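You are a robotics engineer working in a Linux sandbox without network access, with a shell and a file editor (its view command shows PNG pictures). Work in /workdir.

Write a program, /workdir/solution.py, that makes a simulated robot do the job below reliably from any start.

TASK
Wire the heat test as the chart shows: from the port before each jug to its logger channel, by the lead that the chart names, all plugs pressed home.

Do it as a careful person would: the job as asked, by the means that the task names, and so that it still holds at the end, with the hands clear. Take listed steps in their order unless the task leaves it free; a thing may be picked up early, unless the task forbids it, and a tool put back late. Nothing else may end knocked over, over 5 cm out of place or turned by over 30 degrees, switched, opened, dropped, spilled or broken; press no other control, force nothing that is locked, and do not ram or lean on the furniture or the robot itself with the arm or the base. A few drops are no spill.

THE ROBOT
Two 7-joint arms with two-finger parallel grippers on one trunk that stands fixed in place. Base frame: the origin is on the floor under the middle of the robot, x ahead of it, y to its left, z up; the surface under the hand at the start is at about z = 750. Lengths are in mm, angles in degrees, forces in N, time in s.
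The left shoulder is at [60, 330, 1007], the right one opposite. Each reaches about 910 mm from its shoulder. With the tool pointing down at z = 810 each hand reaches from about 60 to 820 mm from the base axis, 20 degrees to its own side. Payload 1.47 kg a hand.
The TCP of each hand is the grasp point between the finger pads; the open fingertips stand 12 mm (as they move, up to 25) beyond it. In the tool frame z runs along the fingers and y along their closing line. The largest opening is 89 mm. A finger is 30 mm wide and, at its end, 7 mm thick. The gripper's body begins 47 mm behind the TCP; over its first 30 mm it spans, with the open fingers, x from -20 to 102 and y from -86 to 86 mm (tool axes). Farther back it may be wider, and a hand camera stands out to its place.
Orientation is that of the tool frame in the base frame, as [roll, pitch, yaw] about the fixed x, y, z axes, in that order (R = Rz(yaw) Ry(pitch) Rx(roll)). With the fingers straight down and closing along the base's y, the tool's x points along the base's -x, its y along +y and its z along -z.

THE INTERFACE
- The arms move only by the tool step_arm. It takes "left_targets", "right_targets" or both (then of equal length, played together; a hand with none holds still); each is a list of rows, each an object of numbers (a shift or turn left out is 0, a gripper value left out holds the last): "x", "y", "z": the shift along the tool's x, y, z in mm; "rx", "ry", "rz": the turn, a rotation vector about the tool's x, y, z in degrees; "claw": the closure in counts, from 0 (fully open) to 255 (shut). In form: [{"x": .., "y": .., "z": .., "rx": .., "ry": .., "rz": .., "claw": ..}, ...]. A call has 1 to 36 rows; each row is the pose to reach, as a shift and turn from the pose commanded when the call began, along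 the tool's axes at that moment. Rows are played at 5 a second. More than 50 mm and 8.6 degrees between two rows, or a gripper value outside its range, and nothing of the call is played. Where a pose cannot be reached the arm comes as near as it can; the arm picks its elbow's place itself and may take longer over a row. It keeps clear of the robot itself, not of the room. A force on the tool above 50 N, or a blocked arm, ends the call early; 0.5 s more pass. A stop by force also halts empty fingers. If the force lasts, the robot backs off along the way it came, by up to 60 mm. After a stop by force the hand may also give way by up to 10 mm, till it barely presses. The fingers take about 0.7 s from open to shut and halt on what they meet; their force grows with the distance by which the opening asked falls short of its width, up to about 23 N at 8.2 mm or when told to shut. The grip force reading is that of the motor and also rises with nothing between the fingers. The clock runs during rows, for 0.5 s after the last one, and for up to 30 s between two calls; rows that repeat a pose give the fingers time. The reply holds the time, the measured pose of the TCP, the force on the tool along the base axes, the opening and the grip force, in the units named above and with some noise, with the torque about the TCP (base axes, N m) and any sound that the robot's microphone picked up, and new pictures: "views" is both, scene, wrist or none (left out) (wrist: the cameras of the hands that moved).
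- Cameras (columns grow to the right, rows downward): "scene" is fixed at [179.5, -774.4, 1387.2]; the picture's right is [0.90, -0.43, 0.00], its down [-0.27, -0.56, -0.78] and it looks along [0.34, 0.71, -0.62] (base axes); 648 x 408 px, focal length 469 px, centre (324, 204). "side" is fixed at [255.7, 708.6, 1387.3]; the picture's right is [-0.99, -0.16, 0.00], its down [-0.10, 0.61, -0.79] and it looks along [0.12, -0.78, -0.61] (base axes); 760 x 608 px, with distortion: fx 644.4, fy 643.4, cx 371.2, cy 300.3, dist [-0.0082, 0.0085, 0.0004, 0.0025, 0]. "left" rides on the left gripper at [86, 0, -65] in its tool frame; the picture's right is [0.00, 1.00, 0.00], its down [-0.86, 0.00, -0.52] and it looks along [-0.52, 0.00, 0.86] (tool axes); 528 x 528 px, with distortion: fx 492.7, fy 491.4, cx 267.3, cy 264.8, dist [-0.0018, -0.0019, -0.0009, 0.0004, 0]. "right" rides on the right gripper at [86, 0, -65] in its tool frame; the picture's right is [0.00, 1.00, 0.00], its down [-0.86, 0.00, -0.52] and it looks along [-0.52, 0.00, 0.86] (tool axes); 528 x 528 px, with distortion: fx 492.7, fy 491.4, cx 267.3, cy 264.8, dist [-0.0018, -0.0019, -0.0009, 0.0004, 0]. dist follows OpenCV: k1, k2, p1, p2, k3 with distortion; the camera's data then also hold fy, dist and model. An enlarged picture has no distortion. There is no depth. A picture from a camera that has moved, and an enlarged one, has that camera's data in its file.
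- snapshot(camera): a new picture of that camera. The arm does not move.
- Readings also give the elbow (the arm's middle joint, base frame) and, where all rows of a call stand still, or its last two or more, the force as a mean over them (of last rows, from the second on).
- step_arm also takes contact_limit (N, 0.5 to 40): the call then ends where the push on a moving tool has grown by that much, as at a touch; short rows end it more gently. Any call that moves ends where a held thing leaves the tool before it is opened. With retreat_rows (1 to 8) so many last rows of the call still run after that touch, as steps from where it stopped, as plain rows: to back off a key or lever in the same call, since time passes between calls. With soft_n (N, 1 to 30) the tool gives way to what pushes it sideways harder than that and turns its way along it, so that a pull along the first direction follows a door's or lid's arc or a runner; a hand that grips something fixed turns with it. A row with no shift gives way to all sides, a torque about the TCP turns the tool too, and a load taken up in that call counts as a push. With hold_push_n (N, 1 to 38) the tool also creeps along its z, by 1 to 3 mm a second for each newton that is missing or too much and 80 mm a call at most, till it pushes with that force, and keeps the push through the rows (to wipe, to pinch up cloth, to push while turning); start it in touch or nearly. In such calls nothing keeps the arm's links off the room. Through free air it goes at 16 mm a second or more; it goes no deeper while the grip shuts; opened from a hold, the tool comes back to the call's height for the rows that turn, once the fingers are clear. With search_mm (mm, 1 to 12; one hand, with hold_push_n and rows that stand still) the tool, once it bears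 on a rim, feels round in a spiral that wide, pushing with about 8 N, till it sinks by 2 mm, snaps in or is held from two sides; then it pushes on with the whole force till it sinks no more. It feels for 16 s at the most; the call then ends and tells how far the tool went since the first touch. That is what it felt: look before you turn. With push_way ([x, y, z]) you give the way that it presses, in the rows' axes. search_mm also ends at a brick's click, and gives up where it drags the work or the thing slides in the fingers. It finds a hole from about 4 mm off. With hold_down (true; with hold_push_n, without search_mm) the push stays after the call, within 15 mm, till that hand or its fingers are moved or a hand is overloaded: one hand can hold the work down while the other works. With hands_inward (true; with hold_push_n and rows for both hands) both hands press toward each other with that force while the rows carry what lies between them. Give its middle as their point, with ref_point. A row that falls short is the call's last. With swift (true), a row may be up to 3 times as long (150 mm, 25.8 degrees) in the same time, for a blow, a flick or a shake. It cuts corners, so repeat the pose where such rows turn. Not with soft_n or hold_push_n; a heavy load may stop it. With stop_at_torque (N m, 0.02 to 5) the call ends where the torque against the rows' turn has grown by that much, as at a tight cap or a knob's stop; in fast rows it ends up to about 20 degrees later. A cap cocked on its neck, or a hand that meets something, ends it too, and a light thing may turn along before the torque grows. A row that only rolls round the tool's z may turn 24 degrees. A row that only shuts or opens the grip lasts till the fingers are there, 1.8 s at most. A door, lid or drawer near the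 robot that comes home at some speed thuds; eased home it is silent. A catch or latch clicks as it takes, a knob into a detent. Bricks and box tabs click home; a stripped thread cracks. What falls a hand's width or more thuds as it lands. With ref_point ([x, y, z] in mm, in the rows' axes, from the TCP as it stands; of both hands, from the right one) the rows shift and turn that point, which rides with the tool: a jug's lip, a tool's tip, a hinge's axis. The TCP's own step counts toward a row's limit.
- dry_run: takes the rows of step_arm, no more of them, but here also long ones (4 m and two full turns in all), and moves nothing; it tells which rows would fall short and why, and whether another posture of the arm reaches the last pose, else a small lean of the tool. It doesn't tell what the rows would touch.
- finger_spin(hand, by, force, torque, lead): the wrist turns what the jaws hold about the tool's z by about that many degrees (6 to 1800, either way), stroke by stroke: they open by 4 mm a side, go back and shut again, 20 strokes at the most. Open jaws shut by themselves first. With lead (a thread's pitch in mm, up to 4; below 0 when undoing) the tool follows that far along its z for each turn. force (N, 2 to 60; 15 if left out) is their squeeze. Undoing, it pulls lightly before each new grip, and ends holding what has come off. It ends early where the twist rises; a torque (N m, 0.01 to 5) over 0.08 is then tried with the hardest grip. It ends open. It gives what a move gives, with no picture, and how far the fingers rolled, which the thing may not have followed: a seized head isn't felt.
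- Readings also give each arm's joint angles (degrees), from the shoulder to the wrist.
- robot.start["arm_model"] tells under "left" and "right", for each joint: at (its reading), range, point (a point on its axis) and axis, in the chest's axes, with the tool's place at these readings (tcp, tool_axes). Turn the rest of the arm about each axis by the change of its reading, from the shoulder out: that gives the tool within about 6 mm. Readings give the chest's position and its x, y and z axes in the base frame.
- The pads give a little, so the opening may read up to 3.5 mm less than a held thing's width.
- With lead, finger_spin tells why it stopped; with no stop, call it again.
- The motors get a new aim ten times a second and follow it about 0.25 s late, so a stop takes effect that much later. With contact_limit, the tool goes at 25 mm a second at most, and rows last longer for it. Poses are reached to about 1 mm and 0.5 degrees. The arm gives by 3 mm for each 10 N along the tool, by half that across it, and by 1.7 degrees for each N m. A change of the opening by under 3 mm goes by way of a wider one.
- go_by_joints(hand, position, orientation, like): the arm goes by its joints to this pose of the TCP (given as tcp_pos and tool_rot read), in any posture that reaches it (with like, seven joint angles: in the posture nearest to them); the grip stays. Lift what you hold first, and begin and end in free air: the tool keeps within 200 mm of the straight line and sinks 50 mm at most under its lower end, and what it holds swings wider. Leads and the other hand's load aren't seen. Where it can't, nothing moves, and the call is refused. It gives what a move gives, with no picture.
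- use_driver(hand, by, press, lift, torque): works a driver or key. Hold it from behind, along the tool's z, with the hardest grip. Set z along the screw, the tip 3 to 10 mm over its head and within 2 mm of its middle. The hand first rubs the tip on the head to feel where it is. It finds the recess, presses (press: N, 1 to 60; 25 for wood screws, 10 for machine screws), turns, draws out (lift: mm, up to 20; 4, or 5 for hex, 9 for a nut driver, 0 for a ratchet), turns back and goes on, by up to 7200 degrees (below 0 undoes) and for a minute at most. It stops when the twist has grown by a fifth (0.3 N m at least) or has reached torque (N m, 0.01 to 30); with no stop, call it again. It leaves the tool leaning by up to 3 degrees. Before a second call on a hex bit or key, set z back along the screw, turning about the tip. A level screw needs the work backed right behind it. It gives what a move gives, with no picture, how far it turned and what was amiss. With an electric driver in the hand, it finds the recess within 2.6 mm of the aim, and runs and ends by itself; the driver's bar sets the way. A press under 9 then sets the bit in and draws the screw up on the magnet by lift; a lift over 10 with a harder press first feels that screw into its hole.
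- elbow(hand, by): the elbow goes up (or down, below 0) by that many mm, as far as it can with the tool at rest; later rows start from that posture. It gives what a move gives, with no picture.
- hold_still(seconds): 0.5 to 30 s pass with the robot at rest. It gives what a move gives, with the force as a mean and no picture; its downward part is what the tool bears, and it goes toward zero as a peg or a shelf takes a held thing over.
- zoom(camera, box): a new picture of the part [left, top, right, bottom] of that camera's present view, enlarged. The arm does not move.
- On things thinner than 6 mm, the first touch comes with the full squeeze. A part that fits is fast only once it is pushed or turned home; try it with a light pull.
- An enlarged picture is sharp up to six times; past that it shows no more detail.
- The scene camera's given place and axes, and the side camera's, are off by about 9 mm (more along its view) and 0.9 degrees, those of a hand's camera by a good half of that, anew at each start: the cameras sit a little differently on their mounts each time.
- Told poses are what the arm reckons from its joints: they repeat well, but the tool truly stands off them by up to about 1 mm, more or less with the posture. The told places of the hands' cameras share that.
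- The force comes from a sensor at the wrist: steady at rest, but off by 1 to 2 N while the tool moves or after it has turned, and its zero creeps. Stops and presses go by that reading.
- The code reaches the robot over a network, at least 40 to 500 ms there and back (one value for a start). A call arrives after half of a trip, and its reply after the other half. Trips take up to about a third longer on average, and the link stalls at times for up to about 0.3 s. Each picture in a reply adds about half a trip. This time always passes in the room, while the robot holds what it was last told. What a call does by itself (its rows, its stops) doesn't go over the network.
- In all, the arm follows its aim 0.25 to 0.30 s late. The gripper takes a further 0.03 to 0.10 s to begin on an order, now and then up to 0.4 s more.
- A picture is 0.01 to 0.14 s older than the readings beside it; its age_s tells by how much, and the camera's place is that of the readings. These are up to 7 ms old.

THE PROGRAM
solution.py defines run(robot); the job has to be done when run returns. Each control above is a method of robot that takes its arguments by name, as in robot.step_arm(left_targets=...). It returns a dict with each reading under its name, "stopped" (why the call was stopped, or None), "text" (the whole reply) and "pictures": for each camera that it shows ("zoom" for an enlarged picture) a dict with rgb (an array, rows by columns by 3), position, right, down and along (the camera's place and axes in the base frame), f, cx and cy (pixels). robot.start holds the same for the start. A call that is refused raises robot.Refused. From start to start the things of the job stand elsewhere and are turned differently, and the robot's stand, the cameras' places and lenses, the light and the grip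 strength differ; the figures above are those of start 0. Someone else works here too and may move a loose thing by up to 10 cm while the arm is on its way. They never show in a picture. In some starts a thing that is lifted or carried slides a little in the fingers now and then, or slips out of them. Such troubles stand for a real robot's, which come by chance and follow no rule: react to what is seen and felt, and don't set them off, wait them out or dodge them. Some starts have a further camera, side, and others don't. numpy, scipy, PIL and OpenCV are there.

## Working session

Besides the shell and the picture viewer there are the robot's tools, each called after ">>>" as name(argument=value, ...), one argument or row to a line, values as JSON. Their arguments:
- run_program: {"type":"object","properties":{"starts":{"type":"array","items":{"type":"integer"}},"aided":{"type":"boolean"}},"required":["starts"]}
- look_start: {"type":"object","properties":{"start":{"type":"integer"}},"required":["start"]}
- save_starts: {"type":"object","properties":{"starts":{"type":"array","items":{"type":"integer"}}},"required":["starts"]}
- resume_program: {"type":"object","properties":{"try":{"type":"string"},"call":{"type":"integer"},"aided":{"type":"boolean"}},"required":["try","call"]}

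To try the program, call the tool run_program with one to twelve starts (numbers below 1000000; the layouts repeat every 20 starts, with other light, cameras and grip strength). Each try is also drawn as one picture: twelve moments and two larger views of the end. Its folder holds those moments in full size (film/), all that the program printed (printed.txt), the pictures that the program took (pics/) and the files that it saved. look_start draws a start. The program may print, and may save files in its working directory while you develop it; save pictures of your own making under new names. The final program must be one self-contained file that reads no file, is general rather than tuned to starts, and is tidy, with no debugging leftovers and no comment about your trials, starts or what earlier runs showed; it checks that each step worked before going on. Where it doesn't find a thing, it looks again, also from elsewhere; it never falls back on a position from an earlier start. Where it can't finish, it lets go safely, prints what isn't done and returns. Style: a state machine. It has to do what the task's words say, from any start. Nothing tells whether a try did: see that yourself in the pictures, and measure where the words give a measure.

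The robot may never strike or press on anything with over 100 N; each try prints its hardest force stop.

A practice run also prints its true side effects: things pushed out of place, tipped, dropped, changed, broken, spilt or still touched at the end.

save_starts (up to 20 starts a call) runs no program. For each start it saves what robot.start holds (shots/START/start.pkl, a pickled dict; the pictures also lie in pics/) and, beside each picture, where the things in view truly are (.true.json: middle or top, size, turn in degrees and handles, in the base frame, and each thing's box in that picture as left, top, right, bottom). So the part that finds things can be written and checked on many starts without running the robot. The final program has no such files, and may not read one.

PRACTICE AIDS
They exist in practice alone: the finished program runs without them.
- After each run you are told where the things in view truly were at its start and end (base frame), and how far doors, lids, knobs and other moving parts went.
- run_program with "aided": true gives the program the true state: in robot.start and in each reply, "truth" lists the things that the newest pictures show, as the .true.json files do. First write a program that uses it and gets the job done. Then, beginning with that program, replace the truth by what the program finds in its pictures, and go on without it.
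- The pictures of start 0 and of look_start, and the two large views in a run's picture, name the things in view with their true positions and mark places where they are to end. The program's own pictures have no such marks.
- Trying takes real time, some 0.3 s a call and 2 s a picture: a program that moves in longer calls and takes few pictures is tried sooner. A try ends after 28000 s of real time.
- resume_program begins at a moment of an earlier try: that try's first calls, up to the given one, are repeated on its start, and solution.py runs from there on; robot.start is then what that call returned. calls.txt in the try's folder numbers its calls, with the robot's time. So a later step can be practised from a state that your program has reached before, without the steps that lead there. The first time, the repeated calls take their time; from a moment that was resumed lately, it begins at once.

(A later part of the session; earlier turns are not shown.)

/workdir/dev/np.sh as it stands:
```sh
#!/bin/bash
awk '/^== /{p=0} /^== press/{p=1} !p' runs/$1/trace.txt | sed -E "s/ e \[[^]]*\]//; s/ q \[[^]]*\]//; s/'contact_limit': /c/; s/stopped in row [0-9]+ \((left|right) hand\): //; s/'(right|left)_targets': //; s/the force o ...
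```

>>> run_program(
  starts=[115,116,117,118,119,120,121,122,123,125,127,128],
)

```text
start 115: the program ran to its end; ended at 688 s after 419 calls; force stops 0; side effects: none; picture: runs/041_start115/film.png
truly, at the start (base frame, mm): yellow lead middle [287.0, 77.0, 753.0]; yellow plug middle [291.0, 362.0, 757.0], turned -1.0 degrees; yellow plug middle [278.0, -208.0, 757.0], turned 178.0 degrees; white lead middle [325.0, 91.0, 753.0]; white plug middle [331.0, 376.0, 757.0], turned -1.0 degrees; white plug middle [315.0, -194.0, 757.0], turned 178.0 degrees; orange lead middle [427.0, 179.0, 753.0]; orange plug middle [425.0, 452.0, 757.0], turned -169.0 degrees; orange plug middle [391.0, -94.0, 758.0], turned -31.0 degrees; purple lead middle [434.0, 32.0, 756.0]; purple plug middle [395.0, 285.0, 757.0], turned 35.0 degrees; purple plug middle [416.0, -246.0, 757.0], turned 179.0 degrees; wiring chart middle [805.0, 53.0, 926.0], turned -89.0 degrees
truly, at the end (base frame, mm): yellow lead middle [488.0, 215.0, 818.0]; yellow plug middle [489.0, 355.0, 793.0], turned -25.0 degrees; yellow plug middle [517.0, 125.0, 809.0], turned -177.0 degrees; white lead middle [474.0, 109.0, 813.0]; white plug middle [489.0, 245.0, 793.0], turned -26.0 degrees; white plug middle [517.0, 35.0, 809.0], turned -175.0 degrees; orange lead middle [487.0, 48.0, 813.0]; orange plug middle [517.0, 155.0, 809.0], turned -17.0 degrees; orange plug middle [489.0, -85.0, 793.0], turned 113.0 degrees; purple lead middle [504.0, -45.0, 808.0]; purple plug middle [517.0, 65.0, 809.0], turned -23.0 degrees; purple plug middle [489.0, -195.0, 793.0], turned 156.0 degrees
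survey calibrate read choose 
purple OK; purple OK; white OK; white OK; orange close_in plan aim pinch lift lay_down choose 
orange OK; orange OK; yellow OK; yellow OK inspect finish | t 688.1 calls 419 pics 66 {'rip': 4, 'snap': 8} -0.6/1.06 -0.2/0.96 0.1/0.82 0.6/0.96 -0.3/1.17 -0.2/0.89 0.2/1.15 0.3/1.11

start 116: the program ran to its end; ended at 691 s after 392 calls; force stops 0; side effects: none; picture: runs/041_start116/film.png
truly, at the start (base frame, mm): yellow lead middle [405.0, -52.0, 753.0]; yellow plug middle [404.0, 233.0, 757.0], turned 0.0 degrees; yellow plug middle [401.0, -337.0, 757.0], turned 179.0 degrees; white lead middle [426.0, 77.0, 753.0]; white plug middle [427.0, 362.0, 757.0], turned 0.0 degrees; white plug middle [420.0, -208.0, 757.0], turned 179.0 degrees; orange lead middle [479.0, -23.0, 753.0]; orange plug middle [482.0, 262.0, 757.0], turned -1.0 degrees; orange plug middle [471.0, -308.0, 757.0], turned 178.0 degrees; purple lead middle [525.0, -16.0, 753.0]; purple plug middle [525.0, 269.0, 757.0], turned 0.0 degrees; purple plug middle [521.0, -301.0, 757.0], turned 179.0 degrees
truly, at the end (base frame, mm): yellow lead middle [587.0, 115.0, 821.0]; yellow plug middle [589.0, 255.0, 793.0], turned -24.0 degrees; yellow plug middle [617.0, 25.0, 809.0], turned -176.0 degrees; white lead middle [584.0, 16.0, 815.0]; white plug middle [589.0, 145.0, 793.0], turned -25.0 degrees; white plug middle [617.0, -65.0, 809.0], turned -174.0 degrees; orange lead middle [633.0, -51.0, 853.0]; orange plug middle [617.0, 55.0, 809.0], turned -5.0 degrees; orange plug middle [589.0, -185.0, 793.0], turned 150.0 degrees; purple lead middle [657.0, -153.0, 815.0]; purple plug middle [617.0, -35.0, 809.0], turned -17.0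 degrees; purple plug middle [589.0, -295.0, 793.0], turned 149.0 degrees; brass guide bush middle [690.0, 660.0, 763.0], turned -90.0 degrees; grey spacer middle [670.0, 790.0, 772.0], turned -90.0 degrees
survey calibrate read choose 
purple OK; purple OK; white OK; white OK; orange OK; orange OK; yellow OK; yellow OK inspect finish | t 691.0 calls 392 pics 62 {'rip': 3, 'snap': 8} -0.1/1.08 -0.1/1.20 -0.4/0.87 0.3/0.99 0.1/1.15 0.4/1.03 0.2/1.25 0.4/1.16

start 117: the program ran to its end; ended at 821 s after 442 calls; force stops 1, the hardest at 50 N; side effects: none; picture: runs/041_start117/film.png
truly, at the start (base frame, mm): yellow lead middle [254.0, -48.0, 753.0]; yellow plug middle [241.0, 237.0, 757.0], turned 3.0 degrees; yellow plug middle [262.0, -332.0, 757.0], turned -178.0 degrees; white lead middle [288.0, -165.0, 753.0]; white plug middle [289.0, 120.0, 757.0], turned 0.0 degrees; white plug middle [283.0, -450.0, 757.0], turned 179.0 degrees; orange lead middle [339.0, -1.0, 753.0]; orange plug middle [344.0, 284.0, 757.0], turned -1.0 degrees; orange plug middle [329.0, -286.0, 757.0], turned 178.0 degrees; purple lead middle [353.0, -162.0, 753.0]; purple plug middle [372.0, 122.0, 757.0], turned -4.0 degrees; purple plug middle [329.0, -446.0, 757.0], turned 175.0 degrees; wiring chart middle [781.0, -130.0, 926.0], turned -92.0 degrees
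truly, at the end (base frame, mm): yellow lead middle [437.0, 15.0, 821.0]; yellow plug middle [439.0, 155.0, 793.0], turned -22.0 degrees; yellow plug middle [467.0, -75.0, 809.0], turned -175.0 degrees; white lead middle [435.0, -98.0, 817.0]; white plug middle [439.0, 45.0, 793.0], turned -23.0 degrees; white plug middle [467.0, -165.0, 809.0], turned 169.0 degrees; orange lead middle [490.0, -136.0, 849.0]; orange plug middle [467.0, -45.0, 809.0], turned -4.0 degrees; orange plug middle [439.0, -285.0, 793.0], turned 176.0 degrees; purple lead middle [507.0, -253.0, 816.0]; purple plug middle [467.0, -135.0, 809.0], turned -16.0 degrees; purple plug middle [439.0, -395.0, 793.0], turned 149.0 degrees; grey spacer middle [595.0, 690.0, 772.0], turned -90.0 degrees
survey survey calibrate read choose 
purple OK; purple OK; white OK; white OK; orange OK; orange OK; yellow OK; yellow OK inspect finish | t 821.0 calls 442 pics 75 {'rip': 4, 'snap': 8} -0.9/1.15 -0.1/1.22 -0.7/0.80 -0.0/0.93 -0.0/1.19 0.3/1.19 0.6/1.26 0.1/1.11

start 118: the program ran to its end; ended at 994 s after 548 calls; force stops 0; side effects: none; picture: runs/041_start118/film.png
truly, at the start (base frame, mm): yellow lead middle [327.0, 9.0, 753.0]; yellow plug middle [321.0, 293.0, 757.0], turned 1.0 degrees; yellow plug middle [327.0, -276.0, 757.0], turned -180.0 degrees; white lead middle [392.0, -23.0, 754.0]; white plug middle [384.0, 260.0, 757.0], turned 180.0 degrees; white plug middle [471.0, -285.0, 758.0], turned 33.0 degrees; orange lead middle [401.0, -122.0, 753.0]; orange plug middle [434.0, 161.0, 757.0], turned -7.0 degrees; orange plug middle [361.0, -404.0, 757.0], turned 172.0 degrees; purple lead middle [465.0, -30.0, 753.0]; purple plug middle [479.0, 255.0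, 757.0], turned -3.0 degrees; purple plug middle [447.0, -314.0, 757.0], turned 176.0 degrees
truly, at the end (base frame, mm): yellow lead middle [520.0, 66.0, 819.0]; yellow plug middle [539.0, 205.0, 793.0], turned -23.0 degrees; yellow plug middle [567.0, -25.0, 809.0], turned -174.0 degrees; white lead middle [523.0, -60.0, 820.0]; white plug middle [539.0, 95.0, 793.0], turned 67.0 degrees; white plug middle [567.0, -115.0, 809.0], turned 64.0 degrees; orange lead middle [581.0, -92.0, 852.0]; orange plug middle [567.0, 5.0, 809.0], turned 12.0 degrees; orange plug middle [539.0, -235.0, 793.0], turned 151.0 degrees; purple lead middle [550.0, -200.0, 806.0]; purple plug middle [567.0, -85.0, 809.0], turned -37.0 degrees; purple plug middle [539.0, -345.0, 793.0], turned 167.0 degrees; brass guide bush middle [640.0, 610.0, 763.0], turned -90.0 degrees; brass guide bush middle [700.0, 610.0, 763.0], turned -90.0 degrees
survey calibrate read choose 
purple OK; purple OK; white OK; white close_in plan aim pinch lift lay_down choose 
white close_in plan aim pinch lift carry align enter press release verify regrip seize press release verify regrip seize press release revisit verify regrip seize press release revisit verify withdraw choose revisit verify regrip seize press release verify withdraw choose 
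orange OK; orange OK; yellow OK; yellow OK inspect finish | t 994.2 calls 548 pics 70 {'rip': 3, 'snap': 8} -0.6/0.92 -0.2/0.97 0.1/0.70 2.0/0.85 2.3/0.81 2.9/0.80 0.1/0.80 0.9/0.88 0.7/0.99 -0.1/1.18 -0.8/1.21 0.4/1.23 0.3/1.14

start 119: the program ran to its end; ended at 1170 s after 582 calls; force stops 0; side effects: none; picture: runs/041_start119/film.png
truly, at the start (base frame, mm): yellow lead middle [371.0, 105.0, 753.0]; yellow plug middle [389.0, 390.0, 757.0], turned -3.0 degrees; yellow plug middle [347.0, -179.0, 757.0], turned 175.0 degrees; white lead middle [374.0, -31.0, 753.0]; white plug middle [341.0, 249.0, 757.0], turned -161.0 degrees; white plug middle [373.0, -316.0, 757.0], turned -1.0 degrees; orange lead middle [417.0, -6.0, 753.0]; orange plug middle [422.0, 279.0, 757.0], turned -1.0 degrees; orange plug middle [407.0, -290.0, 757.0], turned 178.0 degrees; purple lead middle [477.0, 32.0, 753.0]; purple plug middle [479.0, 317.0, 757.0], turned 0.0 degrees; purple plug middle [471.0, -253.0, 757.0], turned 179.0 degrees
truly, at the end (base frame, mm): yellow lead middle [538.0, 115.0, 821.0]; yellow plug middle [539.0, 255.0, 793.0], turned -24.0 degrees; yellow plug middle [567.0, 25.0, 809.0], turned -176.0 degrees; white lead middle [599.0, -27.0, 847.0]; white plug middle [539.0, 145.0, 793.0], turned -43.0 degrees; white plug middle [567.0, -65.0, 809.0], turned 157.0 degrees; orange lead middle [589.0, -39.0, 847.0]; orange plug middle [567.0, 55.0, 809.0], turned -5.0 degrees; orange plug middle [539.0, -185.0, 793.0], turned 149.0 degrees; purple lead middle [607.0, -139.0, 802.0]; purple plug middle [567.0, -35.0, 809.0], turned -17.0 degrees; purple plug middle [539.0, -295.0, 793.0], turned 149.0 degrees; brass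 guide bush middle [700.0, 660.0, 763.0], turned -90.0 degrees
survey calibrate read choose 
purple close_in plan aim pinch lift lay_down choose 
purple OK; purple OK; white OK; white close_in plan aim pinch lift carry align enter press release verify regrip seize press release verify regrip seize press release revisit verify regrip seize press release revisit verify regrip seize press release verify withdraw choose revisit verify regrip seize press release verify withdraw choose 
orange OK; orange OK; yellow OK; yellow OK inspect finish | t 1170.3 calls 582 pics 71 {'rip': 3, 'snap': 8} -0.2/1.12 -0.3/1.24 -0.7/0.70 2.9/1.03 3.8/0.98 1.3/0.90 1.7/0.95 1.2/0.88 -0.1/1.01 0.2/1.04 -0.7/1.18 -0.5/1.23 0.3/1.25 0.6/1.15

start 120: the program ran to its end; ended at 751 s after 392 calls; force stops 0; side effects: none; picture: runs/041_start120/film.png
truly, at the start (base frame, mm): yellow lead middle [246.0, -57.0, 753.0]; yellow plug middle [233.0, 228.0, 757.0], turned 3.0 degrees; yellow plug middle [254.0, -342.0, 757.0], turned -178.0 degrees; white lead middle [291.0, -81.0, 753.0]; white plug middle [286.0, 204.0, 757.0], turned 1.0 degrees; white plug middle [292.0, -366.0, 757.0], turned -180.0 degrees; orange lead middle [332.0, -62.0, 753.0]; orange plug middle [330.0, 223.0, 757.0], turned 1.0 degrees; orange plug middle [330.0, -347.0, 757.0], turned 179.0 degrees; purple lead middle [375.0, 1.0, 753.0]; purple plug middle [371.0, 286.0, 757.0], turned 1.0 degrees; purple plug middle [374.0, -284.0, 757.0], turned 180.0 degrees
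truly, at the end (base frame, mm): yellow lead middle [437.0, 65.0, 820.0]; yellow plug middle [439.0, 205.0, 793.0], turned -22.0 degrees; yellow plug middle [467.0, -25.0, 809.0], turned -174.0 degrees; white lead middle [431.0, -39.0, 814.0]; white plug middle [439.0, 95.0, 793.0], turned -22.0 degrees; white plug middle [467.0, -115.0, 809.0], turned 168.0 degrees; orange lead middle [480.0, -84.0, 850.0]; orange plug middle [467.0, 5.0, 809.0], turned -5.0 degrees; orange plug middle [439.0, -235.0, 793.0], turned 179.0 degrees; purple lead middle [508.0, -200.0, 814.0]; purple plug middle [467.0, -85.0, 809.0], turned -19.0 degrees; purple plug middle [439.0, -345.0, 793.0], turned 165.0 degrees; grey spacer middle [520.0, 740.0, 772.0], turned -90.0 degrees; brass guide bush middle [540.0, 610.0, 763.0], turned -90.0 degrees; brass guide bush middle [600.0, 610.0, 763.0], turned -90.0 degrees; grey spacer middle [595.0, 740.0, 772.0], turned -90.0 degrees
survey calibrate read choose 
purple OK; purple OK; white OK; white OK; orange OK; orange OK; yellow OK; yellow OK inspect finish | t 751.3 calls 392 pics 62 {'rip': 4, 'snap': 8} -0.6/1.11 -0.0/1.16 -0.6/0.87 -0.1/0.97 -0.2/1.18 -1.0/1.06 0.7/1.21 -0.2/1.20

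start 121: the program ran to its end; ended at 713 s after 414 calls; force stops 0; side effects: none; picture: runs/041_start121/film.png
truly, at the start (base frame, mm): yellow lead middle [405.0, 148.0, 753.0]; yellow plug middle [407.0, 432.0, 757.0], turned 178.0 degrees; yellow plug middle [416.0, -135.0, 758.0], turned -5.0 degrees; white lead middle [438.0, -5.0, 754.0]; white plug middle [515.0, 263.0, 757.0], turned 157.0 degrees; white plug middle [429.0, -286.0, 757.0], turned 1.0 degrees; orange lead middle [489.0, 116.0, 753.0]; orange plug middle [497.0, 401.0, 757.0], turned -2.0 degrees; orange plug middle [476.0, -169.0, 757.0], turned 177.0 degrees; purple lead middle [523.0, -10.0, 753.0]; purple plug middle [533.0, 274.0, 757.0], turned 177.0 degrees; purple plug middle [513.0, -295.0, 757.0], turned -2.0 degrees
truly, at the end (base frame, mm): yellow lead middle [572.0, 159.0, 807.0]; yellow plug middle [589.0, 305.0, 793.0], turned 119.0 degrees; yellow plug middle [617.0, 75.0, 809.0], turned 95.0 degrees; white lead middle [558.0, 54.0, 803.0]; white plug middle [589.0, 195.0, 793.0], turned -60.0 degrees; white plug middle [617.0, -15.0, 809.0], turned -157.0 degrees; orange lead middle [567.0, 14.0, 801.0]; orange plug middle [617.0, 105.0, 809.0], turned -9.0 degrees; orange plug middle [589.0, -135.0, 793.0], turned 149.0 degrees; purple lead middle [657.0, -103.0, 816.0]; purple plug middle [617.0, 15.0, 809.0], turned -27.0 degrees; purple plug middle [589.0, -245.0, 793.0], turned 164.0 degrees; brass guide bush middle [690.0, 710.0, 763.0], turned -90.0 degrees
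survey calibrate read choose 
purple OK; purple OK; white OK; white close_in plan aim pinch lift carry align enter press release verify regrip seize press release verify withdraw choose 
orange OK; orange OK; yellow OK; yellow OK inspect finish | t 712.8 calls 414 pics 61 {'rip': 4, 'snap': 8} -1.3/1.08 -0.5/1.13 -0.9/0.84 1.3/1.11 -0.2/1.00 -0.3/1.18 -0.0/1.01 0.4/1.21 0.2/1.18

start 122: the program ran to its end; ended at 773 s after 445 calls; force stops 0; side effects: none; picture: runs/041_start122/film.png
truly, at the start (base frame, mm): yellow lead middle [295.0, -57.0, 753.0]; yellow plug middle [298.0, 228.0, 757.0], turned -1.0 degrees; yellow plug middle [287.0, -342.0, 757.0], turned 178.0 degrees; white lead middle [340.0, -34.0, 753.0]; white plug middle [338.0, 251.0, 757.0], turned 1.0 degrees; white plug middle [338.0, -319.0, 757.0], turned 180.0 degrees; orange lead middle [374.0, 84.0, 753.0]; orange plug middle [361.0, 368.0, 757.0], turned 3.0 degrees; orange plug middle [383.0, -201.0, 757.0], turned -178.0 degrees; purple lead middle [437.0, -72.0, 753.0]; purple plug middle [438.0, 213.0, 757.0], turned 0.0 degrees; purple plug middle [431.0, -357.0, 757.0], turned 179.0 degrees
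truly, at the end (base frame, mm): yellow lead middle [486.0, 116.0, 821.0]; yellow plug middle [489.0, 255.0, 793.0], turned -22.0 degrees; yellow plug middle [517.0, 25.0, 809.0], turned -175.0 degrees; white lead middle [482.0, 11.0, 814.0]; white plug middle [489.0, 145.0, 793.0], turned -22.0 degrees; white plug middle [517.0, -65.0, 809.0], turned 169.0 degrees; orange lead middle [536.0, -38.0, 854.0]; orange plug middle [517.0, 55.0, 809.0], turned 12.0 degrees; orange plug middle [489.0, -185.0, 793.0], turned 151.0 degrees; purple lead middle [556.0, -154.0, 817.0]; purple plug middle [517.0, -35.0, 809.0], turned -41.0 degrees; purple plug middle [489.0, -295.0, 793.0], turned 132.0 degrees; brass guide bush middle [590.0, 660.0, 763.0], turned -90.0 degrees; grey spacer middle [570.0, 790.0, 772.0], turned -90.0 degrees; brass guide bush middle [650.0, 660.0, 763.0], turned -90.0 degrees; grey spacer middle [645.0, 790.0, 772.0], turned -90.0 degrees
survey calibrate read choose 
purple close_in plan aim pinch lift lay_down choose 
purple OK; purple close_in plan aim pinch lift lay_down choose 
purple OK; white OK; white OK; orange OK; orange OK; yellow OK; yellow OK inspect finish | t 773.4 calls 445 pics 70 {'rip': 3, 'snap': 8} -0.5/1.12 -0.3/1.20 0.6/0.83 0.1/0.93 0.4/1.21 0.3/1.09 -0.2/1.23 0.1/1.15

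start 123: the program ran to its end; ended at 737 s after 400 calls; force stops 0; side effects: none; picture: runs/041_start123/film.png
truly, at the start (base frame, mm): yellow lead middle [348.0, -87.0, 753.0]; yellow plug middle [352.0, 197.0, 757.0], turned -1.0 degrees; yellow plug middle [338.0, -372.0, 757.0], turned 178.0 degrees; white lead middle [389.0, -149.0, 753.0]; white plug middle [391.0, 136.0, 757.0], turned 0.0 degrees; white plug middle [383.0, -434.0, 757.0], turned 179.0 degrees; orange lead middle [434.0, -103.0, 753.0]; orange plug middle [438.0, 182.0, 757.0], turned -1.0 degrees; orange plug middle [425.0, -388.0, 757.0], turned 178.0 degrees; purple lead middle [470.0, -174.0, 753.0]; purple plug middle [472.0, 111.0, 757.0], turned 0.0 degrees; purple plug middle [463.0, -458.0, 757.0], turned 179.0 degrees
truly, at the end (base frame, mm): yellow lead middle [536.0, 15.0, 822.0]; yellow plug middle [539.0, 155.0, 793.0], turned -24.0 degrees; yellow plug middle [567.0, -75.0, 809.0], turned -177.0 degrees; white lead middle [544.0, -98.0, 822.0]; white plug middle [539.0, 45.0, 793.0], turned -26.0 degrees; white plug middle [567.0, -165.0, 809.0], turned 169.0 degrees; orange lead middle [588.0, -147.0, 846.0]; orange plug middle [567.0, -45.0, 809.0], turned 12.0 degrees; orange plug middle [539.0, -285.0, 793.0], turned 149.0 degrees; purple lead middle [607.0, -253.0, 816.0]; purple plug middle [567.0, -135.0, 809.0], turned -19.0 degrees; purple plug middle [539.0, -395.0, 793.0], turned 161.0 degrees; grey spacer middle [695.0, 690.0, 772.0], turned -90.0 degrees
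survey calibrate read choose 
purple OK; purple OK; white OK; white OK; orange OK; orange OK; yellow OK; yellow OK inspect finish | t 737.0 calls 400 pics 61 {'rip': 2, 'snap': 8} -0.8/1.08 -0.1/1.13 -0.5/0.77 -0.1/0.98 -0.5/1.13 -1.8/1.04 0.4/1.19 0.1/1.11

start 125: the program ran to its end; ended at 810 s after 486 calls; force stops 0; side effects: none; picture: runs/041_start125/film.png
truly, at the start (base frame, mm): yellow lead middle [322.0, 109.0, 753.0]; yellow plug middle [381.0, 387.0, 757.0], turned -11.0 degrees; yellow plug middle [259.0, -169.0, 757.0], turned 172.0 degrees; white lead middle [285.0, -11.0, 753.0]; white plug middle [271.0, 272.0, 757.0], turned 3.0 degrees; white plug middle [291.0, -293.0, 757.0], turned 175.0 degrees; orange lead middle [336.0, 7.0, 753.0]; orange plug middle [324.0, 289.0, 757.0], turned 5.0 degrees; orange plug middle [331.0, -278.0, 757.0], turned 180.0 degrees; purple lead middle [384.0, -15.0, 753.0]; purple plug middle [375.0, 270.0, 757.0], turned 2.0 degrees; purple plug middle [388.0, -300.0, 757.0], turned -179.0 degrees; wiring chart middle [821.0, 76.0, 926.0], turned -97.0 degrees
truly, at the end (base frame, mm): yellow lead middle [425.0, 120.0, 802.0]; yellow plug middle [439.0, 255.0, 793.0], turned -22.0 degrees; yellow plug middle [467.0, 25.0, 809.0], turned -135.0 degrees; white lead middle [418.0, -3.0, 803.0]; white plug middle [439.0, 145.0, 793.0], turned -23.0 degrees; white plug middle [467.0, -65.0, 809.0], turned -156.0 degrees; orange lead middle [450.0, -7.0, 835.0]; orange plug middle [467.0, 55.0, 809.0], turned 12.0 degrees; orange plug middle [439.0, -185.0, 793.0], turned 167.0 degrees; purple lead middle [507.0, -149.0, 817.0]; purple plug middle [467.0, -35.0, 809.0],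 turned -17.0 degrees; purple plug middle [439.0, -295.0, 793.0], turned 164.0 degrees; brass guide bush middle [540.0, 660.0, 763.0], turned -90.0 degrees; grey spacer middle [520.0, 790.0, 772.0], turned -90.0 degrees; brass guide bush middle [600.0, 660.0, 763.0], turned -90.0 degrees; grey spacer middle [595.0, 790.0, 772.0], turned -90.0 degrees
survey calibrate read choose 
purple OK; purple OK; white OK; white OK; yellow OK; yellow OK; orange OK; orange close_in plan aim pinch lift carry align enter press release verify regrip seize press release verify regrip revisit verify regrip seize press release revisit verify withdraw choose revisit verify regrip seize press release verify withdraw choose inspect finish | t 809.9 calls 486 pics 66 {'rip': 4, 'snap': 8} -0.3/1.15 0.5/1.08 -0.4/0.66 0.2/0.96 -1.4/0.99 -0.7/1.08 -1.0/1.16 2.2/0.98 3.1/1.03 2.6/0.94 -0.9/1.04 0.3/0.91 0.2/0.90

start 127: the program ran to its end; ended at 822 s after 410 calls; force stops 0; side effects: none; picture: runs/041_start127/film.png
truly, at the start (base frame, mm): yellow lead middle [310.0, 211.0, 753.0]; yellow plug middle [348.0, 493.0, 757.0], turned -9.0 degrees; yellow plug middle [259.0, -70.0, 757.0], turned 172.0 degrees; white lead middle [311.0, 53.0, 754.0]; white plug middle [290.0, 333.0, 757.0], turned 15.0 degrees; white plug middle [297.0, -231.0, 757.0], turned -180.0 degrees; orange lead middle [332.0, 88.0, 753.0]; orange plug middle [302.0, 367.0, 758.0], turned -150.0 degrees; orange plug middle [332.0, -197.0, 757.0], turned 0.0 degrees; purple lead middle [378.0, 111.0, 753.0]; purple plug middle [374.0, 396.0, 757.0], turned 1.0 degrees; purple plug middle [377.0, -174.0, 757.0], turned 180.0 degrees
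truly, at the end (base frame, mm): yellow lead middle [436.0, 217.0, 821.0]; yellow plug middle [439.0, 355.0, 793.0], turned -22.0 degrees; yellow plug middle [467.0, 125.0, 809.0], turned -174.0 degrees; white lead middle [431.0, 110.0, 814.0]; white plug middle [439.0, 245.0, 793.0], turned -21.0 degrees; white plug middle [467.0, 35.0, 809.0], turned 167.0 degrees; orange lead middle [486.0, 63.0, 855.0]; orange plug middle [467.0, 155.0, 809.0], turned -3.0 degrees; orange plug middle [439.0, -85.0, 793.0], turned 168.0 degrees; purple lead middle [508.0, -50.0, 815.0]; purple plug middle [467.0, 65.0, 809.0], turned -20.0 degrees; purple plug middle [439.0, -195.0, 793.0], turned 165.0 degrees; brass guide bush middle [540.0, 760.0, 763.0], turned -90.0 degrees; brass guide bush middle [600.0, 760.0, 763.0], turned -90.0 degrees; grey spacer middle [520.0, 890.0, 772.0], turned -90.0 degrees; black thumb nut middle [660.0, 765.0, 757.0], turned -90.0 degrees
survey calibrate read choose 
purple close_in plan aim pinch lift lay_down choose 
purple OK; purple OK; white OK; white OK; orange OK; orange OK; yellow OK; yellow OK inspect finish | t 821.9 calls 410 pics 64 {'rip': 3, 'snap': 8} -0.3/1.09 0.5/1.10 0.0/0.86 -0.1/0.97 -0.2/1.16 -1.5/1.00 0.2/1.15 0.7/1.10

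start 128: the program ran to its end; ended at 846 s after 440 calls; force stops 0; side effects: none; picture: runs/041_start128/film.png
truly, at the start (base frame, mm): yellow lead middle [249.0, 58.0, 753.0]; yellow plug middle [236.0, 342.0, 757.0], turned 4.0 degrees; yellow plug middle [262.0, -227.0, 758.0], turned -10.0 degrees; white lead middle [258.0, -46.0, 754.0]; white plug middle [271.0, 238.0, 757.0], turned -2.0 degrees; white plug middle [240.0, -330.0, 757.0], turned 176.0 degrees; orange lead middle [323.0, 53.0, 753.0]; orange plug middle [307.0, 338.0, 757.0], turned 3.0 degrees; orange plug middle [334.0, -231.0, 757.0], turned -178.0 degrees; purple lead middle [374.0, -37.0, 753.0]; purple plug middle [357.0, 247.0, 757.0], turned 3.0 degrees; purple plug middle [386.0, -322.0, 757.0], turned -178.0 degrees; wiring chart middle [774.0, -109.0, 926.0], turned -90.0 degrees
truly, at the end (base frame, mm): yellow lead middle [434.0, 77.0, 818.0]; yellow plug middle [439.0, 255.0, 793.0], turned -28.0 degrees; yellow plug middle [467.0, 25.0, 809.0], turned -176.0 degrees; white lead middle [405.0, 21.0, 803.0]; white plug middle [439.0, 145.0, 793.0], turned -24.0 degrees; white plug middle [467.0, -65.0, 809.0], turned -175.0 degrees; orange lead middle [439.0, -33.0, 813.0]; orange plug middle [467.0, 55.0, 809.0], turned -26.0 degrees; orange plug middle [439.0, -185.0, 793.0], turned 149.0 degrees; purple lead middle [507.0, -151.0, 817.0]; purple plug middle [467.0, -35.0, 809.0], turned -19.0 degrees; purple plug middle [439.0, -295.0, 793.0], turned 162.0 degrees; brass guide bush middle [540.0, 660.0, 763.0], turned -90.0 degrees; grey spacer middle [520.0, 790.0, 772.0], turned -90.0 degrees; brass guide bush middle [600.0, 660.0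, 763.0], turned -90.0 degrees; grey spacer middle [595.0, 790.0, 772.0], turned -90.0 degrees
survey calibrate read choose 
purple OK; purple OK; white OK; white close_in plan aim pinch lift carry align enter press release verify regrip seize press release verify withdraw choose 
orange close_in plan aim pinch lift lay_down choose 
orange OK; orange OK; yellow OK; yellow OK inspect finish | t 845.7 calls 440 pics 66 {'rip': 3, 'snap': 8} -0.2/1.14 -0.6/1.18 -0.2/1.05 1.1/1.04 0.2/0.91 0.0/1.20 -0.2/0.92 0.3/1.22 0.3/1.15
```

```bash
cd /workdir; cp -r parts parts_041; dev/np.sh 041_start117 230 | grep -m1 -B14 -A4 "passed its limit"; for r in runs/041_*; do echo -n "$r: "; awk '/^== /{s=$2" "$3" "$5} /heard:.*rip/{match($0,/ t [0-9.]+/); printf "%s%s; ", s, substr($0,RSTART,RLENGTH)}' $r/trace.txt; echo; done
```

```text
runs/041_start115: survey None None t 8.4; survey None None t 15.0; lift purple 9 t 84.0; 
runs/041_start116: survey None None t 8.3; survey None None t 15.1; 
runs/041_start117: survey None None t 13.0; withdraw orange 8 t 553.9; 
runs/041_start118: survey None None t 11.7; 
runs/041_start119: survey None None t 8.2; survey None None t 15.4; 
runs/041_start120: survey None None t 8.2; survey None None t 13.5; withdraw orange 8 t 491.6; 
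runs/041_start121: survey None None t 7.5; survey None None t 13.9; pinch purple 9 t 83.4; 
runs/041_start122: survey None None t 8.2; survey None None t 13.2; 
runs/041_start123: survey None None t 9.7; 
runs/041_start125: survey None None t 7.5; survey None None t 12.4; pinch purple 9 t 84.2; 
runs/041_start127: survey None None t 8.4; survey None None t 12.7; 
runs/041_start128: survey None None t 8.2; survey None None t 13.6; 
```

```bash
cd /workdir && grep -n -m1 -B12 -A4 "stops so far" runs/041_start117/trace.txt | cut -c1-420; echo; grep -B6 "heard:.*rip" runs/041_start120/trace.txt | tail -8 | cut -c1-250;  grep -B8 "heard:.*rip" runs/041_start121/trace.txt | tail -9 | cut -c1-250
```

```text
438-278 go_by_joints left {} t 513.3 [324.8, -110.9, 1065.7] [180.0, 15.7, 123.1] F [0.2, -0.6, -0.5] w 88.8 q [-40, -48, 70, 108, 53, 80, 146] e [0.08, 0.03, 0.0] 
439-279 step_arm left {'left_targets': 2} t 514.6 [325.7, -111.0, 1065.8] [180.0, 15.7, 123.1] F [0.1, -0.4, -0.6] w 88.8 q [-40, -48, 70, 108, 53, 80, 146] e [0.06, -0.01, 0.01] 
440-280 zoom left {'box': [176, 176, 352, 352]} 2.99 times; it has an f, cx and cy of its own pic 50
441-281 go_by_joints left {} t 517.6 [362.9, 652.1, 1052.0] [179.8, -21.0, 120.0] F [0.7, 0.4, -0.9] w 88.8 q [-43, -11, 6, 117, -21, 72, 89] e [0.03, 0.12, 0.04] 
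442-282 snapshot right {} taken pic 51
443-     fit orange [ -26.3 -165.1   92.3] head -178 tilt 3.1 s 0.7 moved [ 0.3 -0.   2.2] 
444-     mouth [-0.5  0.4 -0.9] held [-12.   -0.2  19.7] 42.0
445-== enter orange right 8 
446-283 step_arm right {'right_targets': 5, 'contact_limit': 6} t 520.3 [416.5, -287.6, 852.7] [-179.6, 48.1, -174.7] F [0.1, 0.6, -0.4] w 14.8 q [-39, -32, 63, 165, 150, 17, 59] e [-0.06, 0.0, -0.05] 
447-284 step_arm right {'right_targets': 9, 'contact_limit': 11} t 523.1 [416.2, -287.8, 839.0] [-179.6, 48.1, -174.7] F [0.0, -0.2, -0.1] w 14.8 q [-44, -32, 68, 165, 154, 20, 56] e [0.02, 0.02, 0.02] 
448-== press orange right 8 
449-285 step_arm right {'right_targets': 4} t 524.8 [416.0, -287.7, 836.9] [-179.5, 48.2, -174.6] F [-1.1, -0.8, 3.3] w 14.8 q [-45, -32, 69, 165, 155, 20, 55] e [-0.02, -0.02, 0.0] 
450:286 step_arm right {'right_targets': 4} t 526.2 [416.3, -287.7, 833.8] [-179.4, 48.3, -174.6] F [-0.9, 0.5, 1.0] w 14.8 q [-46, -32, 71, 165, 156, 21, 54] e [0.03, 0.03, 0.02] ['stops so far: 1, the hardest at 50 N', 'stopped in row 4 (right hand): the force on the tool passed its limit at 50 N (the readings are from after the stop); the commanded pose is now the measured one']
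451-287 step_arm right {'right_targets': 4} t 527.8 [416.1, -287.5, 831.1] [-179.4, 48.4, -174.6] F [-0.9, 0.0, 3.7] w 14.8 q [-47, -32, 72, 165, 158, 22, 54] e [0.0, -0.02, 0.01] ['stops so far: 1, the hardest at 50 N']
452-288 step_arm right {'right_targets': 4} t 529.5 [416.7, -287.4, 828.8] [-179.3, 48.7, -174.5] F [-0.7, -0.9, 8.5] w 14.8 q [-48, -32, 73, 165, 159, 22, 53] e [-0.04, -0.12, 0.0] ['stops so far: 1, the hardest at 50 N']
453-289 step_arm right {'right_targets': 4} t 531.1 [417.1, -287.2, 825.4] [-179.3, 48.8, -174.6] F [-0.3, -0.2, 8.8] w 14.8 q [-50, -32, 75, 165, 160, 23, 52] e [-0.05, -0.17, -0.05] ['stops so far: 1, the hardest at 50 N']
454-290 step_arm right {'right_targets': 4} t 532.8 [416.9, -287.5, 821.3] [-179.6, 48.9, -174.6] F [0.2, 0.8, 9.2] w 14.8 q [-51, -31, 76, 165, 161, 24, 51] e [0.03, -0.17, 0.01] ['stops so far: 1, the hardest at 50 N']

--
== verify orange right 8 
252 snapshot right {} taken pic 41
     fit orange [ -28.6 -164.6   38.5] head -90 tilt 0.0 s 1.18 moved [-0.4  0.1 -3.2] 
== withdraw orange right 8 
253 step_arm right {'right_targets': 5, 'contact_limit': 12.0} t 486.6 [383.2, -240.4, 1030.4] [-180.0, 48.4, -174.8] F [0.2, 0.1, -0.1] w 20.8 q [29, -38, 8, 148, 144, -32, 57] e [0.0, 0.0, -0.02] 
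254 dry_run right {'right_targets': 5} right hand would fall short: row 5 (row 5: joint 5, 6 at its end (1 is at the shoulder); short by 6.0 mm and 2.0 degrees; another posture of the arm reaches the last pose) pic 42
255 go_by_joints right {} t 491.6 [259.0, -196.3, 1167.6] [179.9, -1.2, -139.8] F [-0.1, -0.1, 0.5] w 20.8 q [-34, -54, 29, 115, 25, 114, 134] e [0.01, -0.02, 0.01] ['heard: rip']
48 step_arm right {'right_targets': 3} t 75.5 [494.0, -268.4, 836.6] [-163.1, -43.6, -103.5] F [-1.0, -1.5, -2.9] w 22.8 q [-83, -51, 106, 129, 6, 48, 117] e [-0.16, -0.19, 0.09] 
49 step_arm right {'right_targets': 2, 'contact_limit': 5} t 78.0 [503.8, -268.4, 798.9] [-163.2, -43.8, -103.5] F [-0.2, -0.3, 0.3] w 22.8 q [-88, -55, 112, 126, 9, 45, 118] e [0.07, -0.01, 0.02] 
== aim purple right 9 Grasp(along=-15.5, lean=45.0, facing=1, roll=12, spare=8)
50 snapshot right {} taken pic 12
     fit purple [-105.7 -330.1    7.7] head -92 tilt 90.0 s 1.16 moved [-0.5  1.7  0.2] 
== pinch purple right 9 
51 step_arm right {'right_targets': 10, 'contact_limit': 3} t 81.0 [505.7, -267.4, 782.3] [-163.2, -43.8, -103.5] F [0.1, 0.0, -0.1] w 22.8 q [-90, -57, 114, 126, 10, 44, 118] e [-0.02, 0.0, -0.01] 
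52 step_arm right {'right_targets': 1} t 82.1 [505.7, -267.4, 782.3] [-163.2, -43.8, -103.5] F [0.0, 0.1, -0.2] w 16.0 q [-90, -57, 114, 126, 10, 44, 118] e [-0.03, -0.01, 0.0] 
53 step_arm right {'right_targets': 5, 'contact_limit': 3} t 83.4 [506.6, -267.3, 780.5] [-163.3, -43.8, -103.5] F [0.1, -0.1, 0.0] w 16.0 q [-90, -57, 114, 125, 10, 44, 118] e [0.01, 0.01, 0.0] ['heard: rip', "stopped in row 3 (right hand): the forc
```

```bash
cd /workdir && grep -ho "stops so far: [0-9]*, the hardest at [0-9]* N" runs/0{2[3-9],3,4}*/trace.txt | sed 's/.*at //' | sort | uniq -c; grep -l "passed its limit" runs/0{2[3-9],3,4}*/trace.txt; sed -n 22,150p parts/10_geometry.py; cat parts/20_board.py parts/40_chart.py
```

```text
    412 50 N
runs/025_start52/trace.txt
runs/038_start91/trace.txt
runs/041_start117/trace.txt
TOOL_DOWN = np.diag([-1.0, 1.0, -1.0])

# The board's frame has its origin on the table under the middle of the row of channels.
CHANNELS = np.array([[0.0, 75.0 - 30.0 * i, 55.0] for i in range(6)])
PORTS = np.array([[-28.0, y, 39.0] for y in (275.0, 165.0, -165.0, -275.0)])
SOCKETS = np.vstack([CHANNELS, PORTS])
SOCKET_RADIUS = 3.6


# ---------------------------------------------------------------- geometry and cameras

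def unit(v):
    v = np.asarray(v, float)
    return v / np.linalg.norm(v, axis=-1, keepdims=True)


def turn(axis, degrees):
    return Rotation.from_rotvec(np.asarray(axis) * degrees, degrees=True).as_matrix()


def turn_between(a, b):
    """Rotation vector that takes orientation a to b, in a's axes."""
    return Rotation.from_matrix(a.T @ b).as_rotvec(degrees=True)


def angle_between(a, b):
    return float(np.degrees(np.arccos(np.clip(unit(a) @ unit(b), -1, 1))))


def sample(image, uv):
    """Interpolated values of an image at pixel places of any shape."""
    flat = np.asarray(uv, np.float32).reshape(-1, 2)
    padded = np.pad(flat, ((0, 1024 - len(flat) % 1024), (0, 0))).reshape(-1, 1024, 2)
    values = cv2.remap(image, padded, None, cv2.INTER_LINEAR, borderMode=cv2.BORDER_REPLICATE)
    return values.reshape(-1, *image.shape[2:])[:len(flat)].reshape(*uv.shape[:-1], *image.shape[2:])


@dataclass
class Pose:
    place: np.ndarray
    axes: np.ndarray

    def shifted(self, by):
        return Pose(self.place + by, self.axes)

    def to_base(self, points):
        return np.asarray(points) @ self.axes.T + self.place

    def from_base(self, points):
        return (np.asarray(points) - self.place) @ self.axes

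    def steps_to(self, goal, mm, degrees):
        shift, spin = goal.place - self.place, turn_between(self.axes, goal.axes)
        count = max(1, int(np.ceil(max(np.linalg.norm(shift) / mm, np.linalg.norm(spin) / degrees))))
        return [Pose(self.place + shift * k / count, self.axes @ turn(spin, k / count))
                for k in range(1, count + 1)]

    def row_to(self, goal):
        values = np.r_[self.from_base(goal.place), turn_between(self.axes, goal.axes)]
        return dict(zip(("x", "y", "z", "rx", "ry", "rz"), values.tolist()))

    def near(self, other, mm, degrees):
        return (np.linalg.norm(self.place - other.place) < mm
                and np.linalg.norm(turn_between(self.axes, other.axes)) < degrees)


def told_camera(picture):
    axes = np.c_[picture["right"], picture["down"], picture["along"]]
    return Pose(np.array(picture["position"], float), Rotation.from_matrix(axes).as_matrix())


class View:
    """A hand camera's picture, with the tool's pose and the fingers' opening at that time."""

    def __init__(self, picture, hand, tool, opening):
        self.rgb = self.raw = np.ascontiguousarray(picture["rgb"], np.float32)
        self.hand, self.tool, self.opening = hand, tool, opening
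        self.told = told_camera(picture)
        self.focal = np.array([picture["f"], picture.get("fy", picture["f"])], float)
        self.centre = np.array([picture["cx"], picture["cy"]], float) - 0.5
        self.distortion = np.array(picture.get("dist", np.zeros(5)), float)
        self.place, self.axes = self.told.place, self.told.axes

    def remount(self, mount):
        """Allow for the camera's shift and turn from its told place."""
        self.place = self.told.place + self.told.axes @ mount[:3]
        self.axes = self.told.axes @ turn(mount[3:], 1)

    def balance(self, gains):
        """Take out the camera's colour cast; overexposed values stay at the top."""
        channels = [np.interp(values, [0, 225 / max(gain, 1), 255], [0, 225 * min(gain, 1), 255])
                    for values, gain in zip(cv2.split(self.raw), gains)]
        self.rgb = np.dstack(channels).astype(np.float32)

    def project(self, points):
        local = (np.asarray(points) - self.place) @ self.axes
        flat = np.clip(local[..., :2] / np.maximum(local[..., 2:], 1.0), -2, 2)
        x, y = flat[..., 0], flat[..., 1]
        k1, k2, p1, p2, k3 = self.distortion
        r2 = x * x + y * y
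        gain = 1 + r2 * (k1 + r2 * (k2 + r2 * k3)) + 2 * (p1 * y + p2 * x)
        return np.stack([x * gain + p2 * r2, y * gain + p1 * r2], -1) * self.focal + self.centre

    def rays(self, uv):
        flat = (np.asarray(uv, float) - self.centre) / self.focal
        ideal = cv2.undistortPoints(flat.reshape(-1, 1, 2), np.eye(3), self.distortion)[:, 0]
        return unit(np.c_[ideal, np.ones(len(ideal))] @ self.axes.T).reshape(*flat.shape[:-1], 3)

    def inside(self, uv, margin=2):
        size = np.array(self.rgb.shape[1::-1])
        return ((uv >= margin) & (uv <= size - 1 - margin)).all(-1)

    def shows(self, points):
        """Whether all these points are in the picture and clear of the corners that open fingers hide."""
        uv = self.project(points)
        across, down = ((uv - self.centre) / self.focal).T
        return bool((self.inside(uv) & ((abs(across) < 0.34) | (down < 0.2))).all())

    def colours(self, points):
        """The colours seen toward these points, and which of the points are in the picture."""
        uv = self.project(points)
        return sample(self.rgb, uv), self.inside(uv)


def level_grid(xs, ys, z):
    gx, gy = np.meshgrid(xs, ys, indexing="ij")
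    return np.dstack([gx, gy, np.full(gx.shape, float(z))])


# ---------------------------------------------------------------- the board

@dataclass
class Board:
    origin: np.ndarray
    yaw: float

    def to_base(self, points):
        return np.asarray(points, float) @ turn(Z, self.yaw).T + self.origin

    def from_base(self, points):
        return (np.asarray(points, float) - self.origin) @ turn(Z, self.yaw)


def ring_score(image, per_mm):
    """How well the edges round each pixel of a plan view make a socket's rim, up to 1."""
    smooth = cv2.GaussianBlur(image, (0, 0), 0.35 * per_mm)
    gx, gy = (cv2.Sobel(smooth, cv2.CV_32F, *way) * per_mm / 8 for way in ((1, 0), (0, 1)))
    strength = (gx * gx + gy * gy).sum(2) + 30
    reach = np.arange(-5 * per_mm, 5 * per_mm + 1) / per_mm
    spot = reach[None, :] + 1j * reach[:, None]
    ring = np.exp(-0.5 * ((abs(spot) - SOCKET_RADIUS) / 0.5) ** 2)
    kernel = ring / ring.sum() * np.exp(2j * np.angle(spot))
    return (cv2.filter2D((gx * gx - gy * gy).sum(2) / strength, -1, kernel.real)
            + cv2.filter2D((2 * gx * gy).sum(2) / strength, -1, kernel.imag))


def find_board(views):
    """The board's rough place from the pattern of its ten sockets, or None."""
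    xs, ys = np.arange(300.0, 780.0), np.arange(-650.0, 650.0)
    rims = {}
    for height in np.unique(SOCKETS[:, 2]):
        best = np.zeros((len(xs), len(ys)), np.float32)
        for view in views:
            plan, seen = view.colours(level_grid(xs, ys, TABLE_Z + height))
            best = np.maximum(best, ring_score(plan, 1) * seen)
        best = cv2.dilate(np.clip((best - 0.5) / 0.35, 0, 1), np.ones((11, 11)))
        rims[height] = cv2.GaussianBlur(best, (0, 0), 3)
    top, board = 4.0, None
    for yaw in np.arange(-24.0, 24.1, 1.0):
        total = 0
        for x, y, height in SOCKETS @ turn(Z, yaw).T:
            shift = np.array([[1, 0, -y], [0, 1, -x]])
            total = total + cv2.warpAffine(rims[round(height)], shift, (len(ys), len(xs)))
        _, score, _, (j, i) = cv2.minMaxLoc(total)
        if score > top:
            top, board = score, Board(np.array([xs[i], ys[j], TABLE_Z]), yaw)
    return board


def find_socket(view, place, reach, needed=0.7):
    """The pixel of the socket within reach of this place, or None."""
    per_mm = 4
    span = np.arange(-(reach + 5) * per_mm, (reach + 5) * per_mm + 1) / per_mm
    grid = level_grid(place[0] + span, place[1] + span, place[2])
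    plan, seen = view.colours(grid)
    whole = ndimage.minimum_filter(seen, 10 * per_mm + 1, mode="constant")
    score = ring_score(plan, per_mm) * whole
    _, top, _, (j, i) = cv2.minMaxLoc(score)
    if top < needed:
        return None
    near = np.s_[i - 5:i + 6, j - 5:j + 6]
    weight = np.maximum(score[near] - 0.95 * top, 0)
    return view.project(np.tensordot(weight, grid[near], 2) / weight.sum())


def socket_offset(view, place):
    """How far from this place, across the line of sight, the view shows the socket; zero if it doesn't."""
    uv = find_socket(view, place, 6, needed=0.5)
    if uv is None:
        return np.zeros(3)
    ray = view.rays(uv)
    return view.place + ray * ((place - view.place) @ ray) - place


# A fingertip's outline at this opening, in the tool's plane x = 15: its edges' ends as (y from the pad, z).
SURVEY_OPENING = 45.0
FINGER_EDGES = np.array([[(3.0, 21.8), (6.7, 21.8)], [(7.5, 21.0), (7.5, 7.0)],
                         [(8.3, 5.0), (10.0, 5.0)], [(10.8, 4.0), (10.8, -6.0)]])


def finger_points(view, side, places):
    y, z = np.moveaxis(places, -1, 0)
    return view.tool.to_base(np.stack([np.full_like(y, 15.0), side * (view.opening / 2 + y), z], -1))


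def find_finger(view, side, reach):
    """The pixel of the first point of a fingertip's outline, within reach of where it should be, or None."""
    span = np.linspace(-reach, reach, 61)
    shifts = np.stack(np.meshgrid(span, span), -1).reshape(-1, 1, 1, 2)
    places = np.linspace(FINGER_EDGES[:, 0], FINGER_EDGES[:, 1], 6) + shifts
    outward = unit(FINGER_EDGES[:, 1] - FINGER_EDGES[:, 0]) @ [[0, 0.45], [-0.45, 0]]
    inner, outer = (view.colours(finger_points(view, side, places + way))[0].max(-1) for way in (-outward, outward))
    scores = np.sqrt(np.maximum((outer - inner) / (outer + inner + 20), 0).mean(1)).mean(1)
    if scores.max() < 0.3:
        return None
    return view.project(finger_points(view, side, places[scores.argmax(), 0, 0]))


def fit_camera(views):
    """The board's place and the camera's mount, from the sockets and fingertips in one hand's views, or None."""
    def unpack(p):
        for view in views:
            view.remount(p[4:])
        return Board(p[:3], p[3]), p[4:]

    def misses(p):
        places = unpack(p)[0].to_base(SOCKETS)
        sightings = [(view, places[k], uv) for view, k, uv in sockets] + fingers
        return np.reshape([(view.project(place) - uv) / view.focal * np.linalg.norm(place - view.place)
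                           for view, place, uv in sightings], (-1, 2))

    board = find_board(views)
    if board is None:
        return None
    start = fit = np.r_[board.origin, board.yaw, np.zeros(6)]
    spread = np.array([50, 50, 1, 10, 4, 4, 6, 0.5, 0.5, 0.5])
    for reach in (14, 14, 6, 3):
        places = unpack(fit)[0].to_base(SOCKETS)
        sockets = [(view, k, uv) for view in views for k, place in enumerate(places)
                   if (uv := find_socket(view, place, reach)) is not None]
        fingers = [(view, finger_points(view, side, FINGER_EDGES[0, 0]), uv) for view in views for side in (1, -1)
                   if abs(view.opening - SURVEY_OPENING) < 3 and (uv := find_finger(view, side, reach)) is not None]
        fit = least_squares(lambda p: np.r_[misses(p).ravel(), 0.6 * (p - start) / spread],
                            fit, loss="soft_l1", f_scale=0.7).x
    fitting = np.linalg.norm(misses(fit), axis=1) < 2
    return unpack(fit) if fitting[:len(sockets)].sum() >= 12 and fitting[len(sockets):].sum() >= 4 else None


PLATE_TINT = np.array([0.88, 1.0, 1.15])


def colour_gains(views, board):
    """The gains with which the board's plate has its usual blue-grey in one hand's views."""
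    ys = SIDE[views[0].hand] * np.r_[100:140:4, 192:250:4]
    samples = [view.colours(board.to_base(level_grid(np.arange(-50.0, 20.0, 4.0), ys, 9))) for view in views]
    colours = np.vstack([rgb[seen & (rgb.max(2) < 248) & (rgb.min(2) > 40)] for rgb, seen in samples] + [PLATE_TINT])
    return PLATE_TINT / np.median(colours / colours[:, 1:2], 0)


# ---------------------------------------------------------------- the chart

CHART_LEAN = 30.0
RULE_HEIGHTS = 277.0 - 44.7 * np.arange(4)  # of the ruled line over each row
RULE_END, JUG_COLUMN, LEAD_COLUMN, CHANNEL_COLUMN = 197.0, -176.0, -28.0, 152.0


@dataclass
class Chart:
    board: Board
    ahead: float
    yaw: float
    right: float = 0.0

    def picture(self, view, across, heights):
        """The chart's face, upright, at these places to the right of its middle and over the table."""
        across, heights = np.meshgrid(across + self.right, heights)
        face = np.dstack([(heights - 176) * np.tan(np.radians(CHART_LEAN)), -across, heights])
        return view.colours(self.board.to_base(face @ turn(Z, self.yaw).T + self.ahead * X))[0]


def find_chart(view, board):
    """The chart behind the board, from its ruled lines, or None."""
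    across = np.arange(-420.0, 480.0, 3.0)
    window = np.arange(-150.0, RULE_END + 45, 3.0)
    pattern = np.sign(RULE_END - window) / len(window)
    heights = np.add.outer(RULE_HEIGHTS, (-3.5, 0, 3.5)).ravel()
    top, chart = 0.35, None
    for ahead, yaw in itertools.product(np.arange(240.0, 460.0, 3.0), np.arange(-24.0, 24.1, 1.0)):
        grey = Chart(board, ahead, yaw).picture(view, across, heights).mean(2)
        ruled = ramp(np.minimum(grey[::3], grey[2::3]) / (grey[1::3] + 1), 1.01, 1.06).mean(0)
        scores = np.correlate(2 * ruled - 1, pattern)
        if scores.max() > top:
            top, chart = scores.max(), Chart(board, ahead, yaw, across[scores.argmax()] - window[0])
    return chart


def glyph(picture):
    """The shape of the largest dark mark in a picture, as a vector whose products are correlations."""
    grey = picture.mean(2)
    ink = ramp(grey, np.percentile(grey, 75) + 1, np.percentile(grey, 3))
    marks, count = ndimage.label(ink > 0.5)
    largest = np.argmax(ndimage.sum_labels(ink, marks, range(1, count + 1)))
    shape = cv2.resize(ink[ndimage.find_objects(marks)[largest]], (12, 20), interpolation=cv2.INTER_AREA)
    return unit(shape.ravel() - shape.mean() + 1e-9)


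def channel_labels(views, boards):
    """For each view that shows them all, the glyphs printed before the six channels."""
    grids = [level_grid(x - np.arange(10, 43, 0.5), y - np.arange(-13, 13, 0.5), z) for x, y, z in CHANNELS]
    samples = [view.colours(boards[view.hand].to_base(grids)) for view in views]
    return [[glyph(label) for label in labels] for labels, seen in samples if seen.all()]


def port_colours(views, boards):
    """The colour of each port, which is that of its jug, or None if one isn't seen."""
    ring = turn(np.arange(0, 360, 20.0)[:, None] * Z, 1) @ (9 * X)
    seen = [[view.colours(boards[view.hand].to_base(port + ring))[0] for view in views
             if find_socket(view, boards[view.hand].to_base(port), 3) is not None] for port in PORTS]
    return np.array([np.median(np.vstack(colours), 0) for colours in seen]) if all(seen) else None


def tint(rgb):
    """Colours in terms that depend little on the light."""
    logs = np.log(rgb + 25)
    return logs - 0.6 * logs.mean(-1, keepdims=True)


def best_match(matches, needed):
    """For each row another column, so that they match best; None if that is poor or not clear."""
    rows, columns = np.shape(matches)
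    ranked = sorted((np.array(matches)[range(rows), choice].mean(), choice)
                    for choice in itertools.permutations(range(columns), rows))
    return ranked[-1][1] if ranked[-1][0] > max(needed, ranked[-2][0] + 0.03) else None


def read_chart(view, board, labels, ports):
    """For each lead's colour its port and channel as indices of SOCKETS, or None if in doubt."""
    chart = find_chart(view, board)
    if chart is None:
        return None
    jugs, leads, channels = [], [], []
    for middle in RULE_HEIGHTS - 22.5:
        cell = chart.picture(view, CHANNEL_COLUMN + np.arange(-30, 30, 0.5), middle - np.arange(-19, 19, 0.5))
        channels.append((np.array(labels) @ glyph(cell)).max(0))
        jug, lead = (np.median(chart.picture(view, column + np.arange(-9, 10), middle + np.arange(-3, 4)), (0, 1))
                     * 215 / np.median(cell + 1, (0, 1)) for column in (JUG_COLUMN, LEAD_COLUMN))
        jugs.append(1 - np.linalg.norm(tint(ports) - tint(jug), axis=1))
        leads.append([likeness(lead, colour) for colour in LEAD_HUES])
    columns = [best_match(leads, 0.8), best_match(jugs, 0.55), best_match(channels, 0.88)]
    if None in columns:
        return None
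    return {list(LEAD_HUES)[lead]: (len(CHANNELS) + jug, channel) for lead, jug, channel in zip(*columns)}
```

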